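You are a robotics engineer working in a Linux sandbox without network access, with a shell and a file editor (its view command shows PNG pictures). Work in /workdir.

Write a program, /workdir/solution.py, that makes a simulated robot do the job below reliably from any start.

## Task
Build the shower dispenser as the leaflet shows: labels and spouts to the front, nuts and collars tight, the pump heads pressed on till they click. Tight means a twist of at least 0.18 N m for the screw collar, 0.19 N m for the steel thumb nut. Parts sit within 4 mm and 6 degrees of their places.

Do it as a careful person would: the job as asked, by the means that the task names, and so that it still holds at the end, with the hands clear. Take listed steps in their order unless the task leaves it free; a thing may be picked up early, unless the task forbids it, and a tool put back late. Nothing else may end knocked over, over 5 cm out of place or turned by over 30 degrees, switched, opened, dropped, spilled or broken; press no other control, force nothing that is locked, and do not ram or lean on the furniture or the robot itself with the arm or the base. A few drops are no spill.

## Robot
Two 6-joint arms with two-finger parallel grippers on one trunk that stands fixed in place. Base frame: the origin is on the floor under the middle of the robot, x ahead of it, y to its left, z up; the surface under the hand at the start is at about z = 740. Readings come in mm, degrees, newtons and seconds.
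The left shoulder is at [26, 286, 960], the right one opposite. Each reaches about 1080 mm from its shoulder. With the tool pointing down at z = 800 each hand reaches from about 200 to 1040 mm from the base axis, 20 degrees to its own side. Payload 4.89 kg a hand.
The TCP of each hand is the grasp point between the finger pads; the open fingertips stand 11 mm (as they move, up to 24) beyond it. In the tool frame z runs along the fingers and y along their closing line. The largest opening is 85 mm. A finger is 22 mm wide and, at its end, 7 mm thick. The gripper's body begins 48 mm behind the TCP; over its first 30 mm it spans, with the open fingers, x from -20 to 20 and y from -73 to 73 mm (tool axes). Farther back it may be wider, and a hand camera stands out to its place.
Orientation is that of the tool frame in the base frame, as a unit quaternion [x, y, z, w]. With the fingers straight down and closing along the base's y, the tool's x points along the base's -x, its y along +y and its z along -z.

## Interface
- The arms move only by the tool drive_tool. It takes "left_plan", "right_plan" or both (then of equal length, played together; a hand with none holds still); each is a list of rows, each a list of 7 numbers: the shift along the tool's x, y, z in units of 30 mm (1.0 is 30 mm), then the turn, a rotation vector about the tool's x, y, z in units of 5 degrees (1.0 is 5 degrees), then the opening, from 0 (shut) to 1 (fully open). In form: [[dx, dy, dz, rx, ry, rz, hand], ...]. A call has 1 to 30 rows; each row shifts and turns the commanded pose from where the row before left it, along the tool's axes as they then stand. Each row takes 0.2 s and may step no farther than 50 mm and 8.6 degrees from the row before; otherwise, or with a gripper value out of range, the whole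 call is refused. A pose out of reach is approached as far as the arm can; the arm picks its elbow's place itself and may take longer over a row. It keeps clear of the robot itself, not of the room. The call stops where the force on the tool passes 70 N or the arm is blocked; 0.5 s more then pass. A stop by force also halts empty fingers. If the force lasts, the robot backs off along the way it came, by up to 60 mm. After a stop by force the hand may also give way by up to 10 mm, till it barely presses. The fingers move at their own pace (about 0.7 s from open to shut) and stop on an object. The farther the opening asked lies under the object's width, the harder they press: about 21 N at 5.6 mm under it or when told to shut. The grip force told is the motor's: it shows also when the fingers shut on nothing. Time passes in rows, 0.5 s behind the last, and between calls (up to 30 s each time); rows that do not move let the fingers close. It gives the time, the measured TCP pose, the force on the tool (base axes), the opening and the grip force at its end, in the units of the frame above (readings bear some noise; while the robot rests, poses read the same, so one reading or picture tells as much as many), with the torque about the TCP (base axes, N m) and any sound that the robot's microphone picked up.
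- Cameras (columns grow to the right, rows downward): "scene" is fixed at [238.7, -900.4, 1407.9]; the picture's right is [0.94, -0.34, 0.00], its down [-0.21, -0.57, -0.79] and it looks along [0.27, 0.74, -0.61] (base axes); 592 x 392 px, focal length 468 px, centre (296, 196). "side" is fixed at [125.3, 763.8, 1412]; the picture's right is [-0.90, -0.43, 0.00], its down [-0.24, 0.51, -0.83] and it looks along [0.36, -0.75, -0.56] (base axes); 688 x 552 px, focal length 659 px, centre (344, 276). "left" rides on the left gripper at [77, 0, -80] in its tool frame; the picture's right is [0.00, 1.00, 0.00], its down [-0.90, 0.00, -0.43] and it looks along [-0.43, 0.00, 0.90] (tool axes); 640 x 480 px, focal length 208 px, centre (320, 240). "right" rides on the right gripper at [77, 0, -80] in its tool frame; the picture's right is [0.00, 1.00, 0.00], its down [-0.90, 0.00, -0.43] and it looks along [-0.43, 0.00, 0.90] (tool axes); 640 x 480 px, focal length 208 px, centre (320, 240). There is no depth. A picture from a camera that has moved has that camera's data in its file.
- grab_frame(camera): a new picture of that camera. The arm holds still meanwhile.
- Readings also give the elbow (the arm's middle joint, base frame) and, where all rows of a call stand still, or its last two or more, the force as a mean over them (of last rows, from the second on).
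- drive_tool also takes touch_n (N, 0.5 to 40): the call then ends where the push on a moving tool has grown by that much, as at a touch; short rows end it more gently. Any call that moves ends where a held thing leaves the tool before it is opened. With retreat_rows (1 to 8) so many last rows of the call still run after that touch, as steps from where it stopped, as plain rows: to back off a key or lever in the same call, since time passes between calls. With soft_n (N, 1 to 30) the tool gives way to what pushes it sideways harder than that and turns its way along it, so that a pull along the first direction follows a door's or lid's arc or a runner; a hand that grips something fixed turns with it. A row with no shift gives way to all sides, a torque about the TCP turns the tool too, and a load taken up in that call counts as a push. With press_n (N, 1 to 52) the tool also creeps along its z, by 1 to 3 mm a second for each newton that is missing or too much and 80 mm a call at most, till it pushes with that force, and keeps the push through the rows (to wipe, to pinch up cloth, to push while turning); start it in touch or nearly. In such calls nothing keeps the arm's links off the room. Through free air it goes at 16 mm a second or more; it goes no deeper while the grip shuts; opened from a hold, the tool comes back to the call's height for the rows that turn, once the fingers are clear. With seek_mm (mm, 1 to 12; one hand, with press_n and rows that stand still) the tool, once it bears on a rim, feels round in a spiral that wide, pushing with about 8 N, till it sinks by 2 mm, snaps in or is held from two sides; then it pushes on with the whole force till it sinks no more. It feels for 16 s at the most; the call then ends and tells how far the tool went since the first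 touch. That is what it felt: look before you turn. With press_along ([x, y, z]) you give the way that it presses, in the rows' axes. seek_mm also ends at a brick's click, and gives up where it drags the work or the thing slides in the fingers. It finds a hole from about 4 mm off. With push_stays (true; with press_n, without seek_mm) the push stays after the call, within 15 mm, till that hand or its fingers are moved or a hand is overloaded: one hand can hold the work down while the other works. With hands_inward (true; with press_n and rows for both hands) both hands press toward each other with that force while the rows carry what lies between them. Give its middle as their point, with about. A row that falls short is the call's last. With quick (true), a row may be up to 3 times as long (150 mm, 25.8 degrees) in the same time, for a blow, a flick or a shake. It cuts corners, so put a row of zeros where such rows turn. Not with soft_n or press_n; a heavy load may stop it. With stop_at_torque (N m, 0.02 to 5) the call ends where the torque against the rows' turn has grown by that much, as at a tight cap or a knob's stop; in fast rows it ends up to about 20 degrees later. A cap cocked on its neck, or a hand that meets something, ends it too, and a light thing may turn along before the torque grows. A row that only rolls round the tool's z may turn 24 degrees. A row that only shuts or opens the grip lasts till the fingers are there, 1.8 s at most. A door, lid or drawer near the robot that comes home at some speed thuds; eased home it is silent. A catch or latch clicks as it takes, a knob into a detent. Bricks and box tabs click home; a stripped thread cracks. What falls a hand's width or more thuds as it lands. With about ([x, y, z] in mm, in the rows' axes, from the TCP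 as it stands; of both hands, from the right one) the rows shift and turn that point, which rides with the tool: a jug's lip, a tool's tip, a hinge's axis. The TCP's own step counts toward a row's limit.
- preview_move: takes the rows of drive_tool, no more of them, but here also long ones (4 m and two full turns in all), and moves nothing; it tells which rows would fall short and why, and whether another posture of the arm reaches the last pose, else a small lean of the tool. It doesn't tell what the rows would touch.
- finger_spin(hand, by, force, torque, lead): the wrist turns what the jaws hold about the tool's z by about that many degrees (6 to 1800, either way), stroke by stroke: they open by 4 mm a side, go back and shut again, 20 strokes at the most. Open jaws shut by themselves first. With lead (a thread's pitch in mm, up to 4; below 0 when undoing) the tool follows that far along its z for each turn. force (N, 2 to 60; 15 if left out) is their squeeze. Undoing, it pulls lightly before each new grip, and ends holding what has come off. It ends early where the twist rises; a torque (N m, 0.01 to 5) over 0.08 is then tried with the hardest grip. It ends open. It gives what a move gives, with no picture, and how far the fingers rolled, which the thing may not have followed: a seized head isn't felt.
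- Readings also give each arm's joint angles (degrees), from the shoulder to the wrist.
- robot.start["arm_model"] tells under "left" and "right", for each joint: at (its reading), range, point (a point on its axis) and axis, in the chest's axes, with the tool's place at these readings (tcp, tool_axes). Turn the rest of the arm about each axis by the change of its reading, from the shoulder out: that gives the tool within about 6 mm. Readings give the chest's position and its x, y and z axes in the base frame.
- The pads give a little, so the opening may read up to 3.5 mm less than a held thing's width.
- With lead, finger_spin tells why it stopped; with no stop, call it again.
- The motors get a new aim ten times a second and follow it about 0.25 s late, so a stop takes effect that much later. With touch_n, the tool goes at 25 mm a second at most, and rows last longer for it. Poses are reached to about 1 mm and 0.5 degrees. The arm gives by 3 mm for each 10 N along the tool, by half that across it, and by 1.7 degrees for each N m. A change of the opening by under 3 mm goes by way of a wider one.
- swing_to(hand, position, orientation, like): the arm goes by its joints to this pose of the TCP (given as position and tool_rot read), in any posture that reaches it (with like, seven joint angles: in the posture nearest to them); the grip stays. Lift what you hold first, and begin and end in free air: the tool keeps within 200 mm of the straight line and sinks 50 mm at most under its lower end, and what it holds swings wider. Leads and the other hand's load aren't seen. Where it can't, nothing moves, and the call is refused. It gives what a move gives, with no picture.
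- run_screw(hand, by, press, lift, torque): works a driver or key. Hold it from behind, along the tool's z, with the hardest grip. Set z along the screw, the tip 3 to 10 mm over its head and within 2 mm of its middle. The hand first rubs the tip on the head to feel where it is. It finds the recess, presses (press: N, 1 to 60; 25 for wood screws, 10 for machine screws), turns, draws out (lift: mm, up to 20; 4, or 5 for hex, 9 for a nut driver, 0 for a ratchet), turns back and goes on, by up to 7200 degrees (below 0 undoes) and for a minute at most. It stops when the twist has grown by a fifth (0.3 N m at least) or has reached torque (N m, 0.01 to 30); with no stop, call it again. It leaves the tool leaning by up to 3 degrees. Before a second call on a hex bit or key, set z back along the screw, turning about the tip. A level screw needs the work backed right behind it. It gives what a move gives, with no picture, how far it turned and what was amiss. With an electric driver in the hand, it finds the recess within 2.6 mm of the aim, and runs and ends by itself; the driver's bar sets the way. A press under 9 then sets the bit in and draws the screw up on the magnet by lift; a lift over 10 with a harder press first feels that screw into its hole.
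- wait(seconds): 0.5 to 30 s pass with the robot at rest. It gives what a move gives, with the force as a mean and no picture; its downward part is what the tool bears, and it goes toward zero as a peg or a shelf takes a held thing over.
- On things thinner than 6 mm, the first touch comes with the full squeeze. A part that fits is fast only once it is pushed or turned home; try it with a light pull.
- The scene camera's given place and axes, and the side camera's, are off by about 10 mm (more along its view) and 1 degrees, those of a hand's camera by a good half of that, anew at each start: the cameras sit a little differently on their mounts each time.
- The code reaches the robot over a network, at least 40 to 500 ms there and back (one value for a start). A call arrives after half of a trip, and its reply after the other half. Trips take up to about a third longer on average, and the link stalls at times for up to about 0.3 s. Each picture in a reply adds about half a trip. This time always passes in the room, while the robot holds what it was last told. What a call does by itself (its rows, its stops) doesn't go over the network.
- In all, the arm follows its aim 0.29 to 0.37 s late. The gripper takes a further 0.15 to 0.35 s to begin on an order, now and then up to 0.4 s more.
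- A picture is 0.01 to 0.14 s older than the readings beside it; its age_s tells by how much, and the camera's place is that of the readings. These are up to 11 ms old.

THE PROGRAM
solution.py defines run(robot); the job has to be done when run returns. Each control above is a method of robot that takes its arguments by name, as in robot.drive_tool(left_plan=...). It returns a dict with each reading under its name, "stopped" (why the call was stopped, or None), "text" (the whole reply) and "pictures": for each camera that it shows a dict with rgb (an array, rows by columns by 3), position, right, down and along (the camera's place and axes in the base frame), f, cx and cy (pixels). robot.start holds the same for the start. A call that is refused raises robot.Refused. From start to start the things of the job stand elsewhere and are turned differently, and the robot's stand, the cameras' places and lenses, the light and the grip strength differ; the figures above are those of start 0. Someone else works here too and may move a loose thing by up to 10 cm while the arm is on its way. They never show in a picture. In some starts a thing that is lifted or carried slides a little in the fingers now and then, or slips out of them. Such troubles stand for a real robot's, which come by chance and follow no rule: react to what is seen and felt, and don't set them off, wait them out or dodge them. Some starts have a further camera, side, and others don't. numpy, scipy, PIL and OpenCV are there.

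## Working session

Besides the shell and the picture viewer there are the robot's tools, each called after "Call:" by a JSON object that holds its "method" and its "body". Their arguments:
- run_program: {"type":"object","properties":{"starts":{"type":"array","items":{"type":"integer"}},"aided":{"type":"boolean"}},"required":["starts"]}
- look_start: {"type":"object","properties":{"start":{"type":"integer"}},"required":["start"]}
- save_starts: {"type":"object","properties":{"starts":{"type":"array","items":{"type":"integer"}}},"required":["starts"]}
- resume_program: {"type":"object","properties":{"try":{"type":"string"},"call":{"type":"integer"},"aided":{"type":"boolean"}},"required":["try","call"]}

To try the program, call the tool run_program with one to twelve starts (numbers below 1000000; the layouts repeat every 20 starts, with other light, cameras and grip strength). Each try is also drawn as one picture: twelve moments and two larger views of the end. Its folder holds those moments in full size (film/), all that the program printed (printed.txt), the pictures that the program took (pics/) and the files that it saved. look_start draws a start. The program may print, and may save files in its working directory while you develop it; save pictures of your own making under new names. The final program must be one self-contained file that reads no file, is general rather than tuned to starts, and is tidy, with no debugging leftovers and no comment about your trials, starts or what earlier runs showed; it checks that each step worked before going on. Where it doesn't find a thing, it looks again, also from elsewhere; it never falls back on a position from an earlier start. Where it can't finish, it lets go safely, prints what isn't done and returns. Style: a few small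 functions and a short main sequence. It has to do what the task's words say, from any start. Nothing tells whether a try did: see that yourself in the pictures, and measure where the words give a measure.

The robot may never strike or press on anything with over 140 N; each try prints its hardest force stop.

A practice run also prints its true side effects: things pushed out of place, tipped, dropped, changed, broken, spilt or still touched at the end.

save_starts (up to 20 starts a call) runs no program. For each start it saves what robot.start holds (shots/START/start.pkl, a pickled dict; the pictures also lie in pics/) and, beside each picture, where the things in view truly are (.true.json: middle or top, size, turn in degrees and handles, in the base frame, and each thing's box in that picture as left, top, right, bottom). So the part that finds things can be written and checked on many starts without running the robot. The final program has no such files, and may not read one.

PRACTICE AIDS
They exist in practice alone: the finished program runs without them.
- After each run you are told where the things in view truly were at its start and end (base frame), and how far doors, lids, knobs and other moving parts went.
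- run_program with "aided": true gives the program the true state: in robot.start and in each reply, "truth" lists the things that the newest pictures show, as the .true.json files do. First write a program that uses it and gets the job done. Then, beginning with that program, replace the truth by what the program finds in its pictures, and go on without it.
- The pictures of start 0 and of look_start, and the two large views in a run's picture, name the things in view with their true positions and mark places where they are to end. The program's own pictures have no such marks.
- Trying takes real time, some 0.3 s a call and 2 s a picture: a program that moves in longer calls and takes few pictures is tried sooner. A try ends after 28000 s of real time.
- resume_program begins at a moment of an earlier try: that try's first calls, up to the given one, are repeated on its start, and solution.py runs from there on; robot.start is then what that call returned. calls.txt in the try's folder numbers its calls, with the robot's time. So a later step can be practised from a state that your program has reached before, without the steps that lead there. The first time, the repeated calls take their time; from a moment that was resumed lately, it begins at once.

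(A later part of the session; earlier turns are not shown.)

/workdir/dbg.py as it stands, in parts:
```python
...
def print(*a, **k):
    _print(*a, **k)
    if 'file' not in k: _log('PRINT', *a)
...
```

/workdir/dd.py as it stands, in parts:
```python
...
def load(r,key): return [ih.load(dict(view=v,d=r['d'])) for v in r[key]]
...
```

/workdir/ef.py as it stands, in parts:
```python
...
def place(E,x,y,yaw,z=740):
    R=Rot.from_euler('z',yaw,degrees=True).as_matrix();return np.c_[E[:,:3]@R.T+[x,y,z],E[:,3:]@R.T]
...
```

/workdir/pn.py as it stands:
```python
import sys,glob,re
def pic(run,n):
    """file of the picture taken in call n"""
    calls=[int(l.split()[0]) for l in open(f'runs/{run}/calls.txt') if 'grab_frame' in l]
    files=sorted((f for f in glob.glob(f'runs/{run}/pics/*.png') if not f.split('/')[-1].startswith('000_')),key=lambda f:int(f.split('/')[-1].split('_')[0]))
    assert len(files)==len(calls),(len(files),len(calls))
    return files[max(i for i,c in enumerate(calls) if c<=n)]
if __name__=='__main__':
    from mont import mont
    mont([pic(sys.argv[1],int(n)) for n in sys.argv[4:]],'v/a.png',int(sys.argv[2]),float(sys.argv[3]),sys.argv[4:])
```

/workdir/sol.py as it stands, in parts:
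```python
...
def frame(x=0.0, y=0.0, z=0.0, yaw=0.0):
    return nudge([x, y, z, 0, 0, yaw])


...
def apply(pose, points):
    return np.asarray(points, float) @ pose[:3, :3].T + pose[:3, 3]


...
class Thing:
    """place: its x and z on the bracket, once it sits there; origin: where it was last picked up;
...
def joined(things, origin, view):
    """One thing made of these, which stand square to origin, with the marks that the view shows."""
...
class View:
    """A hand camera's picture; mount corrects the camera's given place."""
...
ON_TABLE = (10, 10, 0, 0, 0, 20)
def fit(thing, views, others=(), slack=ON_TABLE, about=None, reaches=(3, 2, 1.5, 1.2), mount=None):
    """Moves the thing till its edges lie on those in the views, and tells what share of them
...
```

View /workdir/v/a.png

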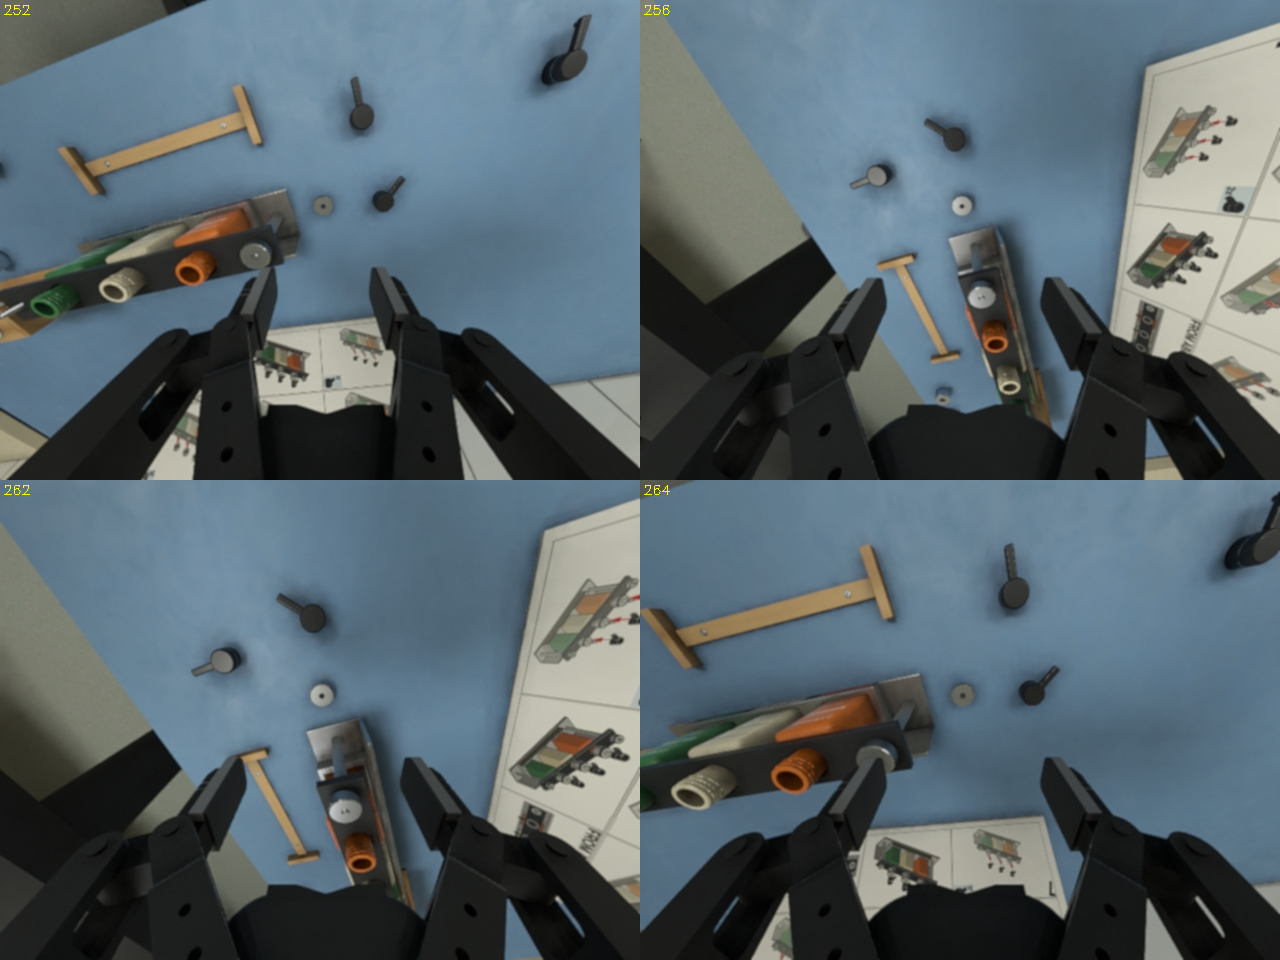

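```bash
cd /workdir && for s in 211 212 215; do echo "#### $s"; grep -v touch_n runs/031_start$s/log.txt | grep -B7 -A5 "PRINT [TA][r ]" | cut -c1-215; done
```

```text
#### 211
[111 #55] spot bottle r12 True sc 0.56 q 0.76 (718.6,424.1,740.0 y-120.2 t0.0) err[-0.4, 1.1, 0.2] Tyaw 59.0 Ttilt 0
[111 #55] print_on 90 0.0035265641246281193
[114 #57] spot bottle r12 True sc 0.38 q 0.69 (718.5,423.5,740.0 y-120.7 t0.0) err[-0.5, 0.5, 0.2] Tyaw 59.0 Ttilt 0
[114 #57] print_on 180 0.14873002783785744
[114 #57] grasp left (0.0,0.0,84.6 y180.0 t180.0) w50 hand (718.5,423.5,824.6 y-120.7 t180.0) twist -133
[122 #60] spot bottle r12 True sc 0.42 q 0.74 (719.6,423.2,740.0 y59.0 t0.0) err[0.6, 0.2, 0.2] Tyaw 59.0 Ttilt 0
[136 #69]     l  {} [775.2, 9.2, 965.9] F [-0.7, -0.3, -0.3] w 0.2 stopped in row 10 (left hand): the held thing left the tool; the commanded pose is now the measured one
[136 #69] PRINT Trouble: the bottle has left the fingers.
[136 #69] recover 
[136 #69] find bottle
[144 #75] identify bottle 150 q 0.33 (653.8,201.3,784.2 y-44.3 t108.3)  err[15.7, -8.2, 1.6] Tyaw 138.0 Ttilt 90
[178 #82] identify bottle 30 q 0.77 (719.2,136.2,764.7 y137.3 t90.6)  err[-0.1, 0.3, -0.9] Tyaw 138.0 Ttilt 90
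[211 #88] spot_assembly r8 True sc 0.82 q 0.89 (790.8,58.1,740.0 y83.8 t0.0) err[0.8, 0.3, -0.2] Tyaw 84.0 Ttilt 0
--
[472 #279] spot nut r12 True sc 0.45 q 0.97 (666.6,287.2,740.0 y-93.2 t0.0) err[-0.4, 0.2, 0.0] Tyaw -92.0 Ttilt 0
[472 #279] spot head r12 True sc 0.73 q 0.7 (579.9,221.2,740.0 y-118.4 t0.0) err[-0.4, -0.3, -0.4] Tyaw -118.0 Ttilt 0
[472 #279] spot head r12 True sc 0.64 q 0.92 (705.5,343.8,740.0 y-99.8 t0.0) err[-0.0, 0.8, -0.4] Tyaw -100.0 Ttilt 0
[472 #279] spot head r12 False sc 0.03 q None (628.0,95.4,740.0 y5.4 t0.0) err[-54.9, 94.8, -0.4] Tyaw 167.0 Ttilt 180
[472 #279] spot head r120 False sc 0.27 q 0.13 (628.0,95.4,740.0 y5.4 t0.0) err[-54.9, 94.8, -0.4] Tyaw 167.0 Ttilt 180
[472 #279] grasp left (0.0,0.0,26.1 y90.0 t180.0) w24 hand (666.6,287.2,766.1 y-3.2 t180.0) twist -3
[479 #281] spot nut r12 True sc 0.66 q 0.84 (661.4,286.7,740.0 y-92.4 t0.0) err[20.4, 3.7, 0.0] Tyaw -94.0 Ttilt 0
[486 #287] PRINT Trouble: the fingers have missed the nut.
[486 #287] recover 
[490 #289] find nut
[500 #295] identify nut 150 q 0.90 (607.1,278.9,739.6 y0.0 t0.5)  err[0.1, 0.9, -0.4] Tyaw -101.0 Ttilt 0
[539 #301] identify nut 30 q 0.90 (607.3,278.5,738.4 y18.8 t1.8)  err[0.3, 0.8, -1.6] Tyaw -101.0 Ttilt 0
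[578 #308] spot nut r12 True sc 0.46 q 0.77 (607.7,279.3,740.0 y19.3 t0.0) err[0.7, 1.3, 0.0] Tyaw -101.0 Ttilt 0
--
[1890 #916]     r  {'press_n': 6, 'seek_mm': 3, 'press_along': [0.008877154030023902, -0.0050206526848490295, 0.9999479932391208]} [783.0, -22.0, 918.0] F [1.8, 0.5, 4.0] w 24.8 the right tool went since the first t
[1891 #917] offer head rests 10.3 off 1.8
[1893 #920] spot_assembly r8 True sc 0.61 q 0.5 (790.6,56.5,740.0 y83.8 t0.0) err[0.6, -1.3, -0.2] Tyaw 84.0 Ttilt 0
[1896 #922] regard head slid 0.0 sc 0 q 0.35 w 24.8 in hand [-0.4, 0.5, 0.2] lean x-0.4 y0.1 turn 59.8 (782.9,-20.7,919.6 y83.8 t0.8) err[-0.6, -0.9, 0.4] Tyaw -89.0 Ttilt 180
[1902 #930] regard head slid 0.0 sc 0 q 0.54 w 24.8 in hand [-0.4, 0.5, 0.2] lean x-0.4 y0.1 turn 59.8 (783.6,-21.0,895.0 y83.9 t0.3) err[-0.8, -0.3, -0.3] Tyaw -89.0 Ttilt 180
[1921 #932]     r  {'press_n': 6, 'seek_mm': 3, 'press_along': [0.005042302198515678, 0.002557110465174354, 0.9999840180595929]} [782.1, -24.4, 917.7] F [1.5, 1.5, 7.1] w 24.8 the right tool went since the first tou
[1922 #933] offer head rests 10.2 off 3.6
[1924 #934] PRINT Trouble: the head does not go into its place.
[1924 #934] recover 
[1924 #934] set_down (688.3,1.5,740.0 y-21.1 t0.0) hand (688.4,0.9,766.7 y38.7 t179.9) twist 15
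[1928 #937] regard head slid 0.0 sc 0 q 0.46 w 24.8 in hand [-0.4, 0.5, 0.2] lean x-0.4 y0.1 turn 59.8 (686.3,0.7,778.9 y-21.3 t0.0) err[0.1, 1.8, -0.4] Tyaw 166.0 Ttilt 180
[1932 #942] regard head slid 0.0 sc 0 q 0.41 w 24.3 in hand [-0.4, 0.5, -0.0] lean x-0.4 y0.1 turn 59.8 (688.9,1.2,754.3 y-21.3 t0.2) err[0.6, 1.3, 0.9] Tyaw 164.0 Ttilt 179
[1934 #943] offer head rests 0.7 off 0.2
#### 212
[1368 #558] spot_assembly r8 True sc 0.54 q 0.69 (671.0,-37.7,740.0 y-60.0 t0.0) err[-0.3, 0.3, -0.2] Tyaw -60.0 Ttilt 0
[1368 #558] confirm head True sc 0.52 q 0.8 err[0.8, -0.0, -0.4] Tyaw -60.0 Ttilt 0 yaw -60.0
[1368 #558] install ==== head grey (558.3,269.4,740.0 y-123.2 t0.0) -> (0.0, 141) (671.0,-37.7,881.0 y-60.0 t0.0)
[1380 #563] spot head r12 True sc 0.69 q 0.95 (558.4,268.7,740.0 y-122.7 t0.0) err[0.5, 0.1, -0.4] Tyaw -123.0 Ttilt 0
[1380 #563] spot head r12 True sc 0.67 q 0.93 (492.2,244.3,740.0 y-95.6 t0.0) err[0.6, -0.5, -0.4] Tyaw -95.0 Ttilt 0
[1380 #563] grasp left (0.0,0.0,26.6 y90.0 t180.0) w24 hand (558.4,268.7,766.6 y-32.7 t180.0) twist -31
[1383 #565] spot head r12 False sc 0.0 q None (558.4,268.7,740.0 y-122.7 t0.0) err[-43.5, 36.1, -0.4] Tyaw -120.0 Ttilt 0
[1383 #565] PRINT Trouble: the head has moved.
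[1383 #565] recover 
[1387 #567] find head
[1397 #573] identify head 150 q 0.87 (601.9,233.1,740.6 y-120.1 t0.7)  err[-0.1, -0.1, 0.4] Tyaw -120.0 Ttilt 0
[1440 #579] identify head 30 q 0.87 (601.8,233.1,741.3 y-120.1 t0.1)  err[-0.3, 0.0, 0.9] Tyaw -120.0 Ttilt 0
[1470 #581] spot head r12 True sc 0.69 q 0.95 (602.3,233.1,740.0 y-119.7 t0.0) err[0.1, -0.1, -0.4] Tyaw -120.0 Ttilt 0
--
[1522 #622] spot_assembly r8 True sc 0.55 q 0.68 (670.7,-38.0,740.0 y-60.1 t0.0) err[-0.6, -0.0, -0.2] Tyaw -60.0 Ttilt 0
[1522 #622] confirm head True sc 0.6 q 0.88 err[0.5, 0.2, -0.4] Tyaw -60.0 Ttilt 0 yaw -60.1
[1522 #622] install ==== head grey (490.4,244.7,740.0 y-94.6 t0.0) -> (78.0, 141) (709.6,-105.6,881.0 y-60.1 t0.0)
[1534 #627] spot head r12 True sc 0.67 q 0.92 (491.8,245.1,740.0 y-94.2 t0.0) err[0.2, -0.1, -0.4] Tyaw -95.0 Ttilt 0
[1534 #627] grasp right (0.0,0.0,26.6 y120.0 t180.0) w24 hand (491.8,245.1,766.6 y25.8 t180.0) twist -21
[1536 #629] spot head r12 True sc 0.73 q 0.85 (492.1,244.7,740.0 y-94.8 t0.0) err[0.4, -0.3, -0.4] Tyaw -95.0 Ttilt 0
[1550 #638]     r  {} [652.4, 7.0, 959.1] F [-1.5, 1.7, 0.8] w 0.0 heard: thud | stopped in row 9 (right hand): the held thing left the tool; the commanded pose is now the measured one
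[1550 #638] PRINT Trouble: the head has left the fingers.
[1550 #638] recover 
[1550 #638] find head
[1569 #647] identify head 150 q 0.78 (695.8,149.3,753.3 y-53.9 t91.7)  err[-0.1, -0.6, 0.6] Tyaw -144.0 Ttilt 90
[1614 #655] identify head 30 q 0.83 (695.7,149.6,752.3 y-54.3 t89.3)  err[-0.0, -0.1, -1.2] Tyaw -144.0 Ttilt 90
[1659 #663] spot head r12 True sc 0.04 q 0.89 (695.8,150.0,752.3 y-54.9 t89.3) err[0.1, 0.5, -1.2] Tyaw -144.0 Ttilt 90
#### 215
[202 #89] spot_assembly r8 True sc 0.81 q 0.75 (588.2,-43.8,740.0 y96.3 t0.0) err[-0.8, -1.0, -0.2] Tyaw 96.0 Ttilt 0
[207 #92] spot bottle r12 True sc 0.73 q 0.74 (837.7,219.5,740.0 y-62.8 t0.0) err[-0.3, -0.5, 0.2] Tyaw 27.0 Ttilt 0
[209 #94] spot bottle r12 True sc 0.61 q 0.69 (837.4,220.2,740.0 y-63.3 t0.0) err[-0.6, 0.2, 0.2] Tyaw 27.0 Ttilt 0
[209 #94] print_on 270 0.0027313227970936615
[213 #96] spot bottle r12 True sc 0.6 q 0.71 (837.9,220.0,740.0 y-63.3 t0.0) err[-0.1, 0.0, 0.2] Tyaw 27.0 Ttilt 0
[213 #96] print_on 180 0.0033408704455150143
[224 #100] spot bottle r12 False sc 0.05 q None (837.9,220.0,740.0 y-63.3 t0.0) err[-0.1, 0.0, 0.2] Tyaw 27.0 Ttilt 0
[224 #100] PRINT Trouble: the bottle has moved.
[224 #100] recover 
[227 #102] find bottle
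[246 #111] identify bottle 150 q 0.59 (838.3,219.7,739.3 y27.2 t0.2)  err[0.1, -0.4, -0.5] Tyaw 27.0 Ttilt 0
[290 #119] identify bottle 30 q 0.67 (838.2,219.9,739.4 y27.2 t0.3)  err[-0.1, -0.3, -0.4] Tyaw 27.0 Ttilt 0
[326 #123] spot_assembly r8 True sc 0.8 q 0.71 (588.5,-43.8,740.0 y96.3 t0.0) err[-0.5, -1.1, -0.2] Tyaw 96.0 Ttilt 0
--
[1308 #534]     r  {'press_n': 6, 'seek_mm': 3, 'press_along': [-0.002520398222919222, 0.007593199725556638, 0.999967994943201]} [580.4, 35.0, 879.2] F [-0.9, -1.1, 0.4] w 32.8 the right tool went since the first to
[1309 #535] offer collar rests 5.6 off 3.0
[1383 #544]     r finger_spin {'hand': 'right', 'force': 15, 'by': 1140.0, 'torque': 0.3, 'lead': 3} [580.1, 34.9, 873.5] F [-0.3, 0.2, 0.7] w 49.6 fingers rolled: 774.0 | strokes: 7 | stopped: the twist at the wris
[1389 #548] spot_assembly r8 False sc 0.57 q 0.39 (588.5,-45.1,740.0 y96.6 t0.0) err[-0.5, -2.4, -0.2] Tyaw 96.0 Ttilt 0
[1392 #550] spot_assembly r8 False sc 0.63 q 0.38 (588.5,-45.1,740.0 y96.6 t0.0) err[-0.5, -2.4, -0.2] Tyaw 96.0 Ttilt 0
[1395 #552] spot_assembly r8 False sc 0.49 q 0.39 (588.5,-45.1,740.0 y96.6 t0.0) err[-0.5, -2.4, -0.2] Tyaw 96.0 Ttilt 0
[1395 #552] confirm collar False sc 0.49 q 0.39 err[-0.4, -2.6, 0.0] Tyaw -31.0 Ttilt 0 yaw 96.6
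[1395 #552] PRINT A collar is fast, but does not show clearly in its place.
[1395 #552] install ==== collar light (402.6,-220.4,740.0 y-101.3 t0.0) -> (0.0, 108) (588.5,-45.1,848.0 y96.6 t0.0)
[1406 #555] spot collar r12 True sc 0.37 q 0.74 (402.5,-220.8,740.0 y-101.2 t0.0) err[-0.5, 0.2, 0.0] Tyaw -85.0 Ttilt 0
[1406 #555] spot collar r12 True sc 0.36 q 0.48 (470.9,-282.6,740.0 y-92.9 t0.0) err[-2.1, 0.4, 0.0] Tyaw 7.0 Ttilt 0
[1406 #555] grasp right (0.0,0.0,25.9 y105.0 t180.0) w33 hand (402.5,-220.8,765.9 y3.8 t180.0) twist -7
[1414 #557] spot collar r12 True sc 0.63 q 0.65 (403.3,-220.6,740.0 y-100.1 t0.0) err[0.3, 0.4, 0.0] Tyaw -85.0 Ttilt 0
```

```bash
cd /workdir && grep -v touch_n runs/031_start211/log.txt | awk '/install ==== head/{c++} c>=1' | grep -v "^.*regard" | cut -c1-190 | sed -n 1,75p; echo; grep -E "calibrate|spot_assembly" runs/031_start215/log.txt | cut -c1-150 | awk 'NR<3 || NR>14'
```

```text
[1689 #778] install ==== head grey (580.6,221.1,740.0 y-117.9 t0.0) -> (78.0, 141) (798.7,135.9,881.0 y83.9 t0.0)
[1698 #783] spot head r12 True sc 0.68 q 0.92 (580.5,221.5,740.0 y-117.5 t0.0) err[0.2, -0.1, -0.4] Tyaw -118.0 Ttilt 0
[1698 #783] grasp left (0.0,0.0,26.6 y120.0 t180.0) w24 hand (580.5,221.5,766.6 y2.5 t180.0) twist 9
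[1700 #785] spot head r12 True sc 0.75 q 0.88 (580.3,221.6,740.0 y-118.0 t0.0) err[-0.0, 0.1, -0.4] Tyaw -118.0 Ttilt 0
[1716 #797] spot_assembly r8 True sc 0.61 q 0.73 (790.8,57.5,740.0 y83.6 t0.0) err[0.8, -0.3, -0.2] Tyaw 84.0 Ttilt 0
[1721 #802] offer head rests 5.1 off 0.3
[1724 #804] grasp left (0.0,0.0,26.6 y119.5 t180.0) w24 hand (799.5,135.0,912.6 y-156.9 t180.0) twist -146
[1725 #806] spot head r12 True sc 0.65 q 0.69 (799.1,135.5,886.0 y83.3 t0.0) err[-0.3, -0.9, -0.4] Tyaw 84.0 Ttilt 1
[1741 #818] spot_assembly r8 True sc 0.58 q 0.64 (789.6,58.8,740.0 y83.7 t0.0) err[-0.4, 1.0, -0.2] Tyaw 84.0 Ttilt 0
[1741 #818] confirm head True sc 0.74 q 0.86 err[-1.2, 0.1, -0.4] Tyaw 84.0 Ttilt 0 yaw 83.7
[1741 #818] install ==== head grey (705.3,343.0,740.0 y-101.9 t0.0) -> (0.0, 141) (789.6,58.8,881.0 y83.7 t0.0)
[1746 #822] spot head r12 True sc 0.67 q 0.93 (706.1,343.9,740.0 y-100.0 t0.0) err[0.6, 0.9, -0.4] Tyaw -100.0 Ttilt 0
[1746 #822] grasp left (0.0,0.0,26.6 y-120.0 t180.0) w24 hand (706.1,343.9,766.6 y140.0 t180.0) twist 135
[1750 #824] spot head r12 True sc 0.68 q 0.76 (705.2,343.2,740.0 y-100.1 t0.0) err[-0.3, 0.3, -0.4] Tyaw -100.0 Ttilt 0
[1768 #837] spot_assembly r8 True sc 0.6 q 0.65 (790.2,58.3,740.0 y83.7 t0.0) err[0.2, 0.5, -0.2] Tyaw 84.0 Ttilt 0
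[1779 #848] offer head rests 4.9 off 0.6
[1781 #850] grasp left (0.0,0.0,26.6 y-120.0 t180.0) w24 hand (790.2,58.3,912.6 y-36.4 t180.0) twist -19
[1783 #852] spot head r12 True sc 0.71 q 0.76 (789.7,57.8,886.0 y83.5 t0.0) err[0.3, 1.5, 0.6] Tyaw 83.0 Ttilt 2
[1798 #867] spot_assembly r8 True sc 0.58 q 0.56 (790.0,58.0,740.0 y83.7 t0.0) err[0.0, 0.2, -0.2] Tyaw 84.0 Ttilt 0
[1798 #867] confirm head True sc 0.71 q 0.81 err[0.6, 1.7, -0.4] Tyaw 83.0 Ttilt 1 yaw 83.7
[1798 #867] install ==== head grey (688.2,1.3,740.0 y-18.6 t0.0) -> (-78.0, 141) (781.4,-19.5,881.0 y83.7 t0.0)
[1813 #873] spot head r12 True sc 0.59 q 0.82 (688.0,0.6,740.0 y-19.6 t0.0) err[0.1, 0.6, -0.4] Tyaw 167.0 Ttilt 180
[1813 #873] grasp right (0.0,0.0,26.6 y60.0 t180.0) w24 hand (688.0,0.6,766.6 y40.4 t180.0) twist 17
[1815 #875] spot head r12 True sc 0.64 q 0.61 (688.4,1.0,740.0 y-21.1 t0.0) err[0.2, 1.1, -0.4] Tyaw 167.0 Ttilt 180
[1831 #888] spot_assembly r8 True sc 0.49 q 0.52 (790.6,58.3,740.0 y83.6 t0.0) err[0.6, 0.6, -0.2] Tyaw 84.0 Ttilt 0
[1858 #900]     r  {'press_n': 6, 'seek_mm': 3, 'press_along': [0.013343420454841116, -0.01068354258106223, 0.9998538968511769]} [783.8, -22.0, 917.8] F [1.2, 0.4, 5.0] w 24.8 the right tool
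[1859 #901] offer head rests 10.1 off 2.9
[1862 #904] spot_assembly r8 True sc 0.62 q 0.51 (790.2,57.1,740.0 y83.7 t0.0) err[0.2, -0.6, -0.2] Tyaw 84.0 Ttilt 0
[1890 #916]     r  {'press_n': 6, 'seek_mm': 3, 'press_along': [0.008877154030023902, -0.0050206526848490295, 0.9999479932391208]} [783.0, -22.0, 918.0] F [1.8, 0.5, 4.0] w 24.8 the right to
[1891 #917] offer head rests 10.3 off 1.8
[1893 #920] spot_assembly r8 True sc 0.61 q 0.5 (790.6,56.5,740.0 y83.8 t0.0) err[0.6, -1.3, -0.2] Tyaw 84.0 Ttilt 0
[1921 #932]     r  {'press_n': 6, 'seek_mm': 3, 'press_along': [0.005042302198515678, 0.002557110465174354, 0.9999840180595929]} [782.1, -24.4, 917.7] F [1.5, 1.5, 7.1] w 24.8 the right tool
[1922 #933] offer head rests 10.2 off 3.6
[1924 #934] PRINT Trouble: the head does not go into its place.
[1924 #934] recover 
[1924 #934] set_down (688.3,1.5,740.0 y-21.1 t0.0) hand (688.4,0.9,766.7 y38.7 t179.9) twist 15
[1934 #943] offer head rests 0.7 off 0.2
[1940 #947] find head
[1958 #956] identify head 150 q 0.91 (687.5,0.7,759.6 y-15.4 t179.2)  err[0.4, 0.5, -0.2] Tyaw 164.0 Ttilt 180
[1995 #962] identify head 30 q 0.85 (687.1,0.5,759.9 y-16.7 t179.3)  err[-0.1, 0.3, 0.2] Tyaw 164.0 Ttilt 180
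[2024 #964] spot head r12 True sc 0.08 q 0.88 (687.4,0.5,759.9 y-15.9 t179.3) err[0.3, 0.3, 0.2] Tyaw 164.0 Ttilt 180
[2024 #964] relay 
[2024 #964] grasp left (8.7,-15.1,-14.7 y120.0 t54.0) w24 hand (674.7,-11.7,774.4 y-135.9 t125.5) twist -100
[2043 #966] spot head r12 True sc 0.08 q 0.98 (687.6,-0.4,759.9 y-16.5 t179.3) err[0.4, -0.6, 0.2] Tyaw 164.0 Ttilt 180
[2050 #973] set_down (547.2,-173.2,752.1 y135.0 t90.0) hand (537.3,-164.0,769.3 y-45.3 t144.2) twist -5
[2066 #986] offer head rests 0.0 off 0.7
[2069 #988] find head
[2086 #998] identify head 150 q 0.66 (559.2,-160.4,751.2 y137.1 t89.7)  err[0.1, 1.5, -0.5] Tyaw 48.0 Ttilt 90
[2126 #1004] identify head 30 q 0.67 (559.3,-160.7,752.6 y138.0 t90.0)  err[0.2, 1.4, 0.7] Tyaw 48.0 Ttilt 90
[2155 #1006] spot head r12 True sc 0.18 q 0.68 (558.4,-160.3,752.6 y136.9 t90.0) err[-0.7, 1.5, 0.7] Tyaw 48.0 Ttilt 90
[2155 #1006] relay 
[2155 #1006] grasp right (17.5,0.0,8.7 y0.0 t126.0) w24 hand (566.7,-164.2,769.8 y136.9 t142.9) twist 135
[2168 #1008] spot head r12 True sc 0.18 q 0.81 (559.6,-160.6,752.6 y134.4 t90.0) err[0.6, 0.6, 0.7] Tyaw 48.0 Ttilt 90
[2176 #1015] set_down (554.0,180.0,740.0 y-45.0 t0.0) hand (566.3,167.5,749.8 y-44.8 t126.5) twist -58
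[2189 #1024] offer head rests -1.6 off 1.4
[2207 #1035] spot head r12 True sc 0.25 q 0.61 (545.9,171.6,740.0 y-57.4 t0.0) err[1.1, -1.8, -0.4] Tyaw -73.0 Ttilt 0
[2207 #1035] grasp left (0.0,0.0,26.6 y-75.0 t180.0) w24 hand (545.9,171.6,766.6 y-132.4 t180.0) twist -119
[2211 #1037] spot head r12 True sc 0.64 q 0.69 (546.4,170.8,740.0 y-72.1 t0.0) err[0.3, 0.2, -0.4] Tyaw -73.0 Ttilt 0
[2227 #1049] spot_assembly r8 True sc 0.53 q 0.64 (789.7,58.2,740.0 y83.7 t0.0) err[-0.2, 0.4, -0.2] Tyaw 84.0 Ttilt 0
[2235 #1058] offer head rests 5.3 off 0.4
[2238 #1060] grasp left (0.0,0.0,26.6 y-75.1 t180.0) w24 hand (781.2,-19.3,912.6 y8.6 t180.0) twist 31
[2239 #1062] spot head r12 True sc 0.71 q 0.86 (781.0,-19.0,886.0 y83.1 t0.0) err[-0.4, 0.5, -0.4] Tyaw 83.0 Ttilt 1
[2253 #1074] spot_assembly r8 True sc 0.53 q 0.6 (790.2,58.9,740.0 y83.6 t0.0) err[0.2, 1.1, -0.2] Tyaw 84.0 Ttilt 0
[2253 #1074] confirm head True sc 0.68 q 0.84 err[0.2, 1.0, -0.4] Tyaw 84.0 Ttilt 0 yaw 83.6
[2253 #1074] PRINT The dispenser is built.
[2261 #1078] cpu 413.669629736

[37 #22] calibrate right [-0.09, -0.57, -3.6, 0.31, -0.08, -0.0] (463.8,-0.1,752.0 y-90.0 t0.0)
[91 #46] calibrate left [-2.15, -3.05, -5.8, -0.39, 0.05, 0.43] (463.5,-0.2,752.0 y-90.0 t0.0)
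[817 #325] spot_assembly r8 True sc 0.75 q 0.64 (588.2,-43.4,740.0 y96.4 t0.0) err[-0.8, -0.7, -0.2] Tyaw 96.0 Ttilt 0
[858 #343] spot_assembly r8 True sc 0.74 q 0.46 (588.8,-44.6,740.0 y96.4 t0.0) err[-0.2, -1.8, -0.2] Tyaw 96.0 Ttilt 0
[1051 #370] spot_assembly r8 True sc 0.67 q 0.45 (588.7,-44.2,740.0 y96.5 t0.0) err[-0.3, -1.4, -0.2] Tyaw 96.0 Ttilt 0
[1081 #386] spot_assembly r8 True sc 0.63 q 0.53 (588.3,-44.4,740.0 y96.5 t0.0) err[-0.7, -1.6, -0.2] Tyaw 96.0 Ttilt 0
[1109 #406] spot_assembly r8 True sc 0.66 q 0.48 (588.5,-44.6,740.0 y96.6 t0.0) err[-0.5, -1.8, -0.2] Tyaw 96.0 Ttilt 0
[1142 #426] spot_assembly r8 True sc 0.61 q 0.55 (588.5,-44.4,740.0 y96.5 t0.0) err[-0.5, -1.7, -0.2] Tyaw 96.0 Ttilt 0
[1182 #455] spot_assembly r8 True sc 0.62 q 0.42 (588.3,-44.0,740.0 y96.7 t0.0) err[-0.7, -1.2, -0.2] Tyaw 96.0 Ttilt 0
[1208 #471] spot_assembly r8 True sc 0.59 q 0.53 (588.2,-44.0,740.0 y96.6 t0.0) err[-0.7, -1.2, -0.2] Tyaw 96.0 Ttilt 0
[1243 #496] spot_assembly r8 True sc 0.61 q 0.44 (588.0,-43.8,740.0 y96.6 t0.0) err[-1.0, -1.0, -0.2] Tyaw 96.0 Ttilt 0
[1277 #514] spot_assembly r8 True sc 0.62 q 0.42 (588.5,-45.1,740.0 y96.6 t0.0) err[-0.5, -2.4, -0.2] Tyaw 96.0 Ttilt 0
[1389 #548] spot_assembly r8 False sc 0.57 q 0.39 (588.5,-45.1,740.0 y96.6 t0.0) err[-0.5, -2.4, -0.2] Tyaw 96.0 Ttilt 0
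[1392 #550] spot_assembly r8 False sc 0.63 q 0.38 (588.5,-45.1,740.0 y96.6 t0.0) err[-0.5, -2.4, -0.2] Tyaw 96.0 Ttilt 0
[1395 #552] spot_assembly r8 False sc 0.49 q 0.39 (588.5,-45.1,740.0 y96.6 t0.0) err[-0.5, -2.4, -0.2] Tyaw 96.0 Ttilt 0
[1432 #569] spot_assembly r8 False sc 0.58 q 0.38 (588.5,-45.1,740.0 y96.6 t0.0) err[-0.5, -2.4, -0.2] Tyaw 96.0 Ttilt 0
[1435 #571] spot_assembly r8 True sc 0.68 q 0.43 (588.0,-44.2,740.0 y96.4 t0.0) err[-1.0, -1.4, -0.2] Tyaw 96.0 Ttilt 0
[1535 #598] spot_assembly r8 True sc 0.58 q 0.41 (587.7,-43.7,740.0 y96.6 t0.0) err[-1.3, -1.0, -0.2] Tyaw 96.0 Ttilt 0
[1572 #615] spot_assembly r8 True sc 0.66 q 0.63 (587.9,-43.4,740.0 y96.5 t0.0) err[-1.1, -0.6, -0.2] Tyaw 96.0 Ttilt 0
[1669 #641] spot_assembly r8 True sc 0.58 q 0.69 (588.1,-42.9,740.0 y96.5 t0.0) err[-0.8, -0.1, -0.2] Tyaw 96.0 Ttilt 0
[1699 #659] spot_assembly r8 True sc 0.57 q 0.72 (588.6,-42.6,740.0 y96.4 t0.0) err[-0.4, 0.2, -0.2] Tyaw 96.0 Ttilt 0
[1736 #685] spot_assembly r8 True sc 0.6 q 0.72 (588.2,-43.0,740.0 y96.4 t0.0) err[-0.8, -0.3, -0.2] Tyaw 96.0 Ttilt 0
[1765 #701] spot_assembly r8 True sc 0.59 q 0.67 (588.7,-42.8,740.0 y96.4 t0.0) err[-0.3, -0.0, -0.2] Tyaw 96.0 Ttilt 0
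[1803 #727] spot_assembly r8 True sc 0.58 q 0.67 (588.1,-42.8,740.0 y96.4 t0.0) err[-0.9, -0.0, -0.2] Tyaw 96.0 Ttilt 0
[1830 #743] spot_assembly r8 True sc 0.62 q 0.67 (588.9,-42.5,740.0 y96.4 t0.0) err[-0.1, 0.3, -0.2] Tyaw 96.0 Ttilt 0
[1865 #766] spot_assembly r8 True sc 0.58 q 0.64 (588.2,-42.8,740.0 y96.4 t0.0) err[-0.8, -0.1, -0.2] Tyaw 96.0 Ttilt 0
```

```bash
cd /workdir && export OMP_NUM_THREADS=1 OPENBLAS_NUM_THREADS=1; cat > t2.py <<'EOF'
import pickle,glob,sys
from sol import *
for run in sorted(glob.glob('runs/03[01]_start*')):
    Q={'left':[],'right':[]};M={}
    for n,k,c,p0,p,q,others,opt,views,truth in pickle.load(open(f'{run}/snaps.pkl','rb')):
        if k=='assembly':
            a='left' if 'left' in views[0][0] else 'right'
            t=[t for t in truth if 'bracket' in t['name']]
            e=np.linalg.norm(apply(p,[0,2,59])[:2]-t[0]['centre'][:2]) if t else 0
            Q[a].append((q,e));M[a]=views[0][3]
    print(run[5:],*(f"| {a[0]} n{len(v):2d} q med {np.median(np.array(v)[:,0]):.2f} min {np.min(np.array(v)[:,0]):.2f} e max {np.max(np.array(v)[:,1]):.1f} {M[a].round(1).tolist()}" for a,v in Q.items() if v))
EOF
python t2.py
```

```text
030_start200 | l n18 q med 0.67 min 0.62 e max 1.0 [-0.6, 4.4, -8.9, -0.7, -0.0, 0.5] | r n19 q med 0.53 min 0.46 e max 1.4 [-0.2, -0.9, -7.5, -0.4, 0.0, 0.3]
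030_start201 | l n23 q med 0.63 min 0.58 e max 1.5 [-1.1, -5.5, 3.2, 0.4, 0.5, 0.5] | r n 8 q med 0.56 min 0.54 e max 1.1 [3.9, 7.4, -1.5, -0.1, 0.6, -0.4]
030_start202 | l n16 q med 0.55 min 0.47 e max 1.6 [-4.0, -8.1, 2.4, 0.2, 0.3, -0.4] | r n19 q med 0.60 min 0.50 e max 1.3 [-1.6, -2.3, 3.3, -0.1, 0.1, -0.2]
030_start203 | l n14 q med 0.65 min 0.57 e max 1.0 [4.4, 3.8, 4.6, -0.1, -0.0, -0.4] | r n17 q med 0.60 min 0.52 e max 1.3 [-2.6, -3.0, -3.1, -0.6, 0.2, -0.3]
030_start204 | l n 7 q med 0.70 min 0.57 e max 1.2 [-0.2, 2.8, -6.3, 0.2, -0.1, 0.1] | r n24 q med 0.61 min 0.54 e max 1.3 [0.1, -1.4, 3.9, -0.0, -0.4, -0.4]
030_start205 | l n26 q med 0.61 min 0.54 e max 1.5 [6.7, -1.9, 13.3, 0.2, 0.0, 0.5] | r n 7 q med 0.59 min 0.54 e max 1.6 [3.2, 4.0, -3.0, 0.0, 0.0, 0.3]
030_start206 | l n13 q med 0.71 min 0.66 e max 1.1 [7.2, 3.3, -10.0, -0.2, 0.1, 0.2] | r n18 q med 0.62 min 0.54 e max 1.5 [7.2, 0.7, -0.1, -0.3, -0.2, -0.1]
030_start207 | l n12 q med 0.70 min 0.61 e max 1.2 [3.0, -2.7, -4.3, 0.2, 0.0, -0.4] | r n16 q med 0.55 min 0.47 e max 1.4 [0.6, -2.0, 3.1, -0.5, -0.3, 0.0]
030_start208 | l n19 q med 0.64 min 0.55 e max 1.3 [0.1, 1.4, 2.7, 0.2, 0.1, -0.0] | r n16 q med 0.46 min 0.38 e max 1.7 [-4.0, 0.3, 12.2, 0.2, 0.1, 0.0]
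030_start209 | l n18 q med 0.59 min 0.51 e max 1.3 [-3.0, 7.1, 3.0, -0.6, -0.6, 0.1] | r n14 q med 0.53 min 0.44 e max 2.3 [4.0, 10.0, 1.7, -0.7, -0.3, -0.1]
031_start210 | l n15 q med 0.63 min 0.59 e max 1.4 [-0.5, -3.8, -9.5, -0.8, 0.4, 0.6] | r n 8 q med 0.61 min 0.54 e max 0.9 [-1.4, 1.0, -9.4, 0.2, 0.0, -0.5]
031_start211 | l n22 q med 0.63 min 0.53 e max 1.5 [4.0, 4.6, -5.6, -0.6, 0.3, -0.9] | r n16 q med 0.52 min 0.50 e max 1.8 [3.4, 7.4, 4.7, 0.2, -0.1, -0.5]
031_start212 | l n12 q med 0.68 min 0.57 e max 1.1 [0.6, 1.0, 4.4, 0.0, 0.0, -0.3] | r n19 q med 0.63 min 0.55 e max 1.1 [3.7, 1.9, 2.5, -0.5, -0.0, -0.5]
031_start213 | l n20 q med 0.64 min 0.56 e max 0.8 [2.2, 4.8, 0.7, -0.2, 0.4, 0.6] | r n12 q med 0.57 min 0.47 e max 1.1 [2.7, -0.9, 7.1, 0.4, 0.1, 0.5]
031_start214 | l n17 q med 0.65 min 0.57 e max 1.6 [2.0, -3.2, -5.7, -0.0, -0.3, 0.1] | r n15 q med 0.65 min 0.57 e max 1.2 [-0.5, -0.1, -2.6, 0.3, 0.2, -0.3]
031_start215 | l n20 q med 0.68 min 0.63 e max 1.3 [-2.1, -3.0, -5.8, -0.4, 0.0, 0.4] | r n16 q med 0.43 min 0.38 e max 2.4 [-0.1, -0.6, -3.6, 0.3, -0.1, -0.0]
031_start216 | l n22 q med 0.59 min 0.49 e max 1.6 [-1.3, -5.8, -1.6, -0.6, 0.6, 0.7] | r n12 q med 0.56 min 0.49 e max 1.0 [0.5, -0.7, 3.3, 0.2, 0.2, -0.3]
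031_start217 | l n18 q med 0.57 min 0.46 e max 1.8 [-4.1, -6.0, 0.0, -0.2, -0.2, 0.0] | r n15 q med 0.49 min 0.40 e max 1.8 [-1.2, -2.2, -8.4, 0.3, 0.0, 0.4]
031_start218 | l n16 q med 0.64 min 0.50 e max 1.2 [-3.4, 0.7, -3.5, -0.3, 0.3, 0.7] | r n16 q med 0.51 min 0.43 e max 1.0 [-1.4, -2.0, 7.5, 0.4, -0.5, -0.0]
031_start219 | l n11 q med 0.55 min 0.42 e max 1.6 [-1.5, 3.0, 0.8, 0.1, -0.4, 0.2] | r n 1 q med 0.82 min 0.82 e max 0.2 [3.6, 3.8, -5.2, -0.5, -0.1, 0.1]
```

```bash
cd /workdir && export OMP_NUM_THREADS=1 OPENBLAS_NUM_THREADS=1; sed -n 1,25p fd6.py; ls runs/031_start215/pics | head -5; cat runs/031_start215/pics/001_right.json | head -c 700
```

```text
import sys,time,os
from dd import *
from sol import *
from lay import kind_of
def centre(t): return apply(t.pose,[0,{'head':-11.7}.get(t.kind,0),t.shape.height/2])
COL=lambda k,c:'light' if k in('nut','collar','pump') else c
def known(r,cache):
    O=[]
    for k,p,c,pl in r['things']:
        t=Thing(k,p,c);t.place=pl;O.append(t)
    T=r['truth'][0]
    for id,(k,c,p) in cache.items():
        if id[:3]==r['id'][:3] and id<r['id']:
            t=Thing(k,p,c)
            if any(kind_of(u['name'])==k and np.linalg.norm(centre(t)-u['centre'])<8 for u in r['all']) and np.linalg.norm(centre(t)-T['centre'])>6: O.append(t)
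    return O
if __name__=='__main__':
    cache=pickle.load(open('fall.pkl','rb'))
    import sol
    for r in drops():
        if r['kind'] not in sys.argv[1].split(',') or 'near' not in r or sys.argv[3:] and r['id'] not in sys.argv[3:]: continue
        T=r['truth'][0];key=sys.argv[2];views=[l[0] for l in load(r,key)];t0=time.time()
        part=Thing(r['kind'],frame(*T['centre'])@frame(7,-9) if key=='near' else r['drop'],COL(r['kind'],r['colour']))
        ALLQ=[];rf=sol.refit
        def spy(t,*a,**k):
000_left.json
000_left.png
000_right.json
000_right.png
000_scene.jsoncat: runs/031_start215/pics/001_right.json: No such file or directory
```

```bash
cd /workdir && export OMP_NUM_THREADS=1 OPENBLAS_NUM_THREADS=1; ls runs/031_start215/pics | sed -n 9,14p; f=$(ls runs/031_start215/pics/*right.json | sed -n 3p); cat $f | head -c 600; echo; grep -l "def .*view" *.py | head; grep -n -A14 "def mkview\|def view_of\|def loadview" *.py | head -40
```

```text
006_right.json
006_right.png
009_right.json
009_right.png
013_right.json
013_right.png
{"position": [642.1, -399.7, 1140.5], "right": [0.0003, 1.0, 0.0042], "down": [0.9027, -0.0021, 0.4302], "along": [0.4302, 0.0036, -0.9027], "f": 208.3, "cx": 320.0, "cy": 240.0, "age_s": 0.03}
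dbg.py
dd.py
fd1.py
fd3.py
fd4.py
ih5.py
rg.py
scan2.py
sol.py
solution.py
```

```bash
cd /workdir && export OMP_NUM_THREADS=1 OPENBLAS_NUM_THREADS=1; cat > t3.py <<'EOF'
import pickle,glob,sys,json
from sol import *
from pn import pic
from PIL import Image
def mkview(run,v,mount=None):
    n,tool,width,m,given=v
    f=pic(run,int(n.split('_')[0]));j=json.load(open(f[:-4]+'.json'))
    p=dict(rgb=np.array(Image.open(f).convert('RGB')),right=given[:3,0],down=given[:3,1],along=given[:3,2],position=given[:3,3],f=j['f'],cx=j['cx'],cy=j['cy'],tool=tool,width=width)
    return View(p,m if mount is None else mount)
def things_of(others):
    O=[]
    for kk,pp,cc,pl in others: t=Thing(kk,pp,cc);t.place=pl;O.append(t)
    return O
def assemblies(run,arm):
    """(n, view, mounted things, others, pose, q, truth)"""
    S=pickle.load(open(f'runs/{run}/snaps.pkl','rb'));last=None;out=[]
    for n,k,c,p0,p,q,others,opt,views,truth in S:
        if k=='assembly':
            if arm in views[0][0] and last is not None:
                b=[t for t in last if t.kind=='bracket'][0]
                M=[Thing(t.kind,p@frame(t.place[0],0,t.place[1]),t.colour) for t in last if t.place]
                out.append((n,mkview(run,views[0]),np.copy(views[0][3]),M,things_of(others),p,q,truth))
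        elif any(o[0]=='bracket' for o in others): last=things_of(others)
    return out
if __name__=='__main__':
  for spec in sys.argv[1:]:
    run,arm=spec.split(':');A=assemblies(run,arm);print(spec,A[0][2].round(2))
    mount=A[0][2].copy()
    for n,v,m,M,O,p,q,truth in A:
        t=[t for t in truth if 'bracket' in t['name']][0]
        err=lambda p:(apply(p,[0,2,59])[:2]-t['centre'][:2]).round(1)
        w=joined(M,p,v);q0=fit(w,[v],O);e0=err(w.pose)
        mm=m.copy();q1=fit(w,[v],O,slack=ON_TABLE+(0,0,2,.5,.5,0),mount=mm)
        print(n,f'{q:.2f} {q0:.2f}',e0,f'-> {q1:.2f}',err(w.pose),(mm-m).round(2))
EOF
python t3.py 031_start215:right 030_start208:right 031_start217:right 031_start219:left
```

```text
031_start215:right [-0.09 -0.57 -3.6   0.31 -0.08 -0.  ]Traceback (most recent call last):
  File "/workdir/t3.py", line 32, in <module>
    w=joined(M,p,v);q0=fit(w,[v],O);e0=err(w.pose)
  File "/workdir/sol.py", line 278, in joined
    return Thing('assembly', origin, shape=Shape(marks, blocks, edges=edges, flanks=flanks, period=360))
                                           ~~~~~^^^^^^^^^^^^^^^^^^^^^^^^^^^^^^^^^^^^^^^^^^^^^^^^^^^^^^^
  File "/workdir/sol.py", line 119, in __init__
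    low, high = (self.solids[:, :3] - self.solids[:, 3:6]).min(0), (self.solids[:, :3] + self.solids[:, 3:6]).max(0)
                ~~~~~~~~~~~~~~~~~~~~~~~~~~~~~~~~~~~~~~~~~~~~~~^^^
    return umr_minimum(a, axis, None, out, keepdims, initial, where)
ValueError: zero-size array to reduction operation minimum which has no identity
```

```bash
cd /workdir && export OMP_NUM_THREADS=1 OPENBLAS_NUM_THREADS=1; sed -i "s/b=\[t for t in last if t.kind=='bracket'\]\[0\]/b=[t for t in last if t.kind=='bracket'][0];b.place=(0,0)/" t3.py; python t3.py 031_start215:right 030_start208:right 031_start217:right 031_start219:left
```

```text
031_start215:right [-0.09 -0.57 -3.6   0.31 -0.08 -0.  ]
51 0.74 0.74 [-0.6 -0.4] -> 0.84 [0.4 1.5] [ 0.    0.   -0.36 -0.53  0.59  0.  ]
343 0.46 0.47 [-0.1 -1.8] -> 0.54 [-0.  -0.3] [ 0.    0.    1.51 -0.16  0.08  0.  ]
370 0.45 0.43 [-0.3 -1.6] -> 0.50 [-0.6 -0.4] [ 0.    0.    2.4   0.47 -0.    0.  ]
386 0.53 0.52 [-0.6 -1.6] -> 0.57 [-0.7  0.3] [0.   0.   2.13 0.05 0.32 0.  ]
406 0.48 0.47 [-0.4 -1.7] -> 0.52 [ 0.9 -1.9] [ 0.    0.    1.23 -0.5  -0.62  0.  ]
426 0.55 0.54 [-0.5 -1.7] -> 0.55 [-0.4 -2.1] [ 0.    0.    0.41  0.04 -0.13  0.  ]
455 0.42 0.42 [-0.7 -1.3] -> 0.43 [-0.5 -1. ] [ 0.    0.    1.27 -0.05 -0.01  0.  ]
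471 0.53 0.53 [-0.7 -1.3] -> 0.53 [-0.5 -1. ] [ 0.    0.    0.33 -0.06  0.07  0.  ]
496 0.44 0.43 [-1.2 -1. ] -> 0.45 [-0.6 -1.6] [ 0.    0.    0.08 -0.12 -0.27  0.  ]
514 0.42 0.41 [-0.4 -2.5] -> 0.47 [ 0.2 -2.4] [ 0.    0.    2.6   0.13 -0.5   0.  ]
548 0.39 0.36 [-0.4 -1.7] -> 0.41 [ 0.1 -2.1] [ 0.    0.    2.37  0.   -0.71  0.  ]
550 0.38 0.33 [-0.8 -2.5] -> 0.36 [ 0.  -2.2] [ 0.    0.    2.48  0.05 -0.86  0.  ]
552 0.39 0.38 [-0.5 -2. ] -> 0.42 [ 0.5 -2.2] [ 0.    0.    2.48 -0.42 -0.82  0.  ]
569 0.38 0.38 [-0.7 -1.4] -> 0.45 [-0.4 -0.4] [ 0.    0.    2.78 -0.04  0.44  0.  ]
571 0.43 0.43 [-1.  -1.5] -> 0.45 [ 0.  -1.6] [ 0.    0.    1.94  0.01 -0.48  0.  ]
598 0.41 0.36 [-1.4 -0.8] -> 0.41 [-0.7 -0.4] [ 0.    0.    2.57 -0.04  0.17  0.  ]
030_start208:right [-3.99  0.32 12.22  0.17  0.09  0.02]
136 0.57 0.62 [-0.7  0.5] -> 0.65 [-0.9  1.1] [0.   0.   0.26 0.14 0.3  0.  ]
330 0.48 0.47 [-0.9  1.5] -> 0.56 [0.  0.9] [ 0.    0.    0.32 -0.6  -0.15  0.  ]
354 0.45 0.46 [-0.2  1.3] -> 0.50 [0.5 1.1] [ 0.    0.    1.09 -0.43  0.09  0.  ]
356 0.55 0.56 [-0.7  1.3] -> 0.59 [-0.5  1. ] [0.   0.   1.32 0.19 0.14 0.  ]
373 0.51 0.50 [-0.4 -0.4] -> 0.57 [1.2 0.5] [ 0.    0.    1.72 -0.34 -0.25  0.  ]
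392 0.45 0.45 [-0.3 -0.5] -> 0.49 [0.5 0.7] [ 0.    0.    1.1  -0.33  0.03  0.  ]
409 0.54 0.53 [-0.3 -0.6] -> 0.53 [ 0.1 -0.4] [ 0.    0.   -0.49 -0.19  0.    0.  ]
431 0.46 0.45 [-0.6  0.2] -> 0.44 [-0.8  0.7] [ 0.    0.    0.12 -0.01  0.22  0.  ]
447 0.50 0.49 [-1.  0.] -> 0.50 [-1.  -0.3] [ 0.    0.    0.49  0.11 -0.09  0.  ]
482 0.42 0.43 [-1.1  0.5] -> 0.46 [-1.7 -0.3] [ 0.    0.   -0.01  0.39 -0.22  0.  ]
498 0.43 0.43 [-0.7 -1.1] -> 0.45 [-0.8 -0.7] [ 0.    0.    1.9   0.28 -0.14  0.  ]
524 0.40 0.35 [ 0.1 -0.8] -> 0.38 [ 0.3 -0.8] [ 0.    0.    1.27  0.08 -0.35  0.  ]
526 0.38 0.32 [-0.5 -0.2] -> 0.36 [-0.1  0.2] [ 0.    0.    2.22  0.32 -0.11  0.  ]
528 0.40 0.37 [ 0.  -0.1] -> 0.40 [0.3 0.3] [ 0.    0.    0.95 -0.19 -0.09  0.  ]
599 0.48 0.47 [-0.7  0.4] -> 0.48 [-0.5  0.1] [ 0.    0.    0.9   0.03 -0.02  0.  ]
636 0.45 0.41 [0.2 1. ] -> 0.48 [0.5 0.2] [ 0.    0.    1.63 -0.17  0.06  0.  ]
031_start217:right [-1.2  -2.21 -8.44  0.27  0.02  0.42]
54 0.89 0.89 [-0.6 -0.6] -> 0.90 [-0.2 -0.8] [ 0.    0.   -0.64 -0.22 -0.03  0.  ]
183 0.63 0.63 [-0.8 -1.2] -> 0.65 [-0.8 -1.5] [ 0.    0.    1.76  0.31 -0.38  0.  ]
214 0.42 0.40 [ 0.1 -1. ] -> 0.46 [-0.2 -1.2] [ 0.    0.    1.87  0.08 -0.52  0.  ]
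305 0.56 0.56 [ 0.5 -1.7] -> 0.58 [ 0.8 -2.4] [ 0.    0.    1.55  0.21 -0.38  0.  ]
334 0.48 0.47 [-0.1 -1.9] -> 0.49 [ 0.7 -2.2] [ 0.    0.    0.95 -0.13 -0.49  0.  ]
352 0.54 0.54 [ 0.5 -1. ] -> 0.55 [ 1.2 -1.2] [ 0.    0.    0.86 -0.06 -0.13  0.  ]
378 0.42 0.42 [-0.4 -1.4] -> 0.45 [ 1.5 -3.5] [ 0.    0.   -0.35 -0.28 -1.36  0.  ]
394 0.56 0.56 [ 0.5 -0.6] -> 0.55 [ 1.  -0.6] [ 0.    0.    0.27 -0.1  -0.05  0.  ]
416 0.46 0.45 [-0.4 -1.7] -> 0.48 [ 0.1 -2.5] [ 0.    0.    0.24 -0.33 -0.62  0.  ]
447 0.45 0.45 [-0.2 -1.6] -> 0.47 [ 0.2 -2.1] [ 0.    0.    0.12 -0.16 -0.42  0.  ]
473 0.40 0.42 [ 0.2 -0.6] -> 0.43 [ 1.3 -0.2] [ 0.    0.    1.83 -0.47 -0.04  0.  ]
567 0.50 0.50 [ 0.5 -0.1] -> 0.50 [1. 0.] [ 0.    0.    1.31 -0.18  0.14  0.  ]
594 0.50 0.42 [ 0.3 -0.7] -> 0.45 [ 1.1 -0.5] [ 0.    0.    0.87 -0.44 -0.11  0.  ]
655 0.49 0.49 [-0.3 -0.8] -> 0.51 [-0.4 -2.5] [ 0.    0.   -0.32 -0.46 -0.72  0.  ]
676 0.49 0.44 [-0.4 -0.7] -> 0.45 [-0.4 -0.7] [0.   0.   1.09 0.1  0.04 0.  ]
031_start219:left [-1.54  3.    0.82  0.06 -0.38  0.25]
56 0.68 0.68 [0.2 0.6] -> 0.68 [0.4 0.9] [ 0.    0.   -1.37 -0.33  0.1   0.  ]
87 0.67 0.65 [-0.4 -0. ] -> 0.65 [-0.4 -0. ] [ 0.    0.   -0.48 -0.04  0.01  0.  ]
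89 0.65 0.58 [-0.3  0.7] -> 0.61 [0.  0.9] [ 0.    0.   -1.07 -0.27  0.15  0.  ]
126 0.59 0.53 [-0.3  0.4] -> 0.56 [0.5 1.1] [ 0.    0.    0.06 -0.16  0.38  0.  ]
128 0.59 0.60 [0.1 0.8] -> 0.60 [0.2 1.4] [ 0.    0.   -0.15 -0.07  0.31  0.  ]
159 0.48 0.52 [-0.3  1.3] -> 0.57 [0.4 2.3] [ 0.    0.    0.26 -0.15  0.72  0.  ]
161 0.54 0.51 [-0.3  1.1] -> 0.55 [-0.1  1.3] [0.   0.   1.49 0.22 0.31 0.  ]
188 0.53 0.52 [0.1 0.7] -> 0.59 [0.2 0.7] [ 0.    0.    1.8   0.38 -0.04  0.  ]
206 0.42 0.37 [0.1 1.5] -> 0.40 [0.3 1.7] [0.   0.   1.17 0.12 0.45 0.  ]
225 0.55 0.55 [-0.3  0.4] -> 0.57 [0.4 0.8] [ 0.    0.    1.68 -0.26 -0.15  0.  ]
250 0.49 0.49 [0.3 0.4] -> 0.53 [0.8 1.1] [ 0.    0.    1.05 -0.2   0.05  0.  ]
```

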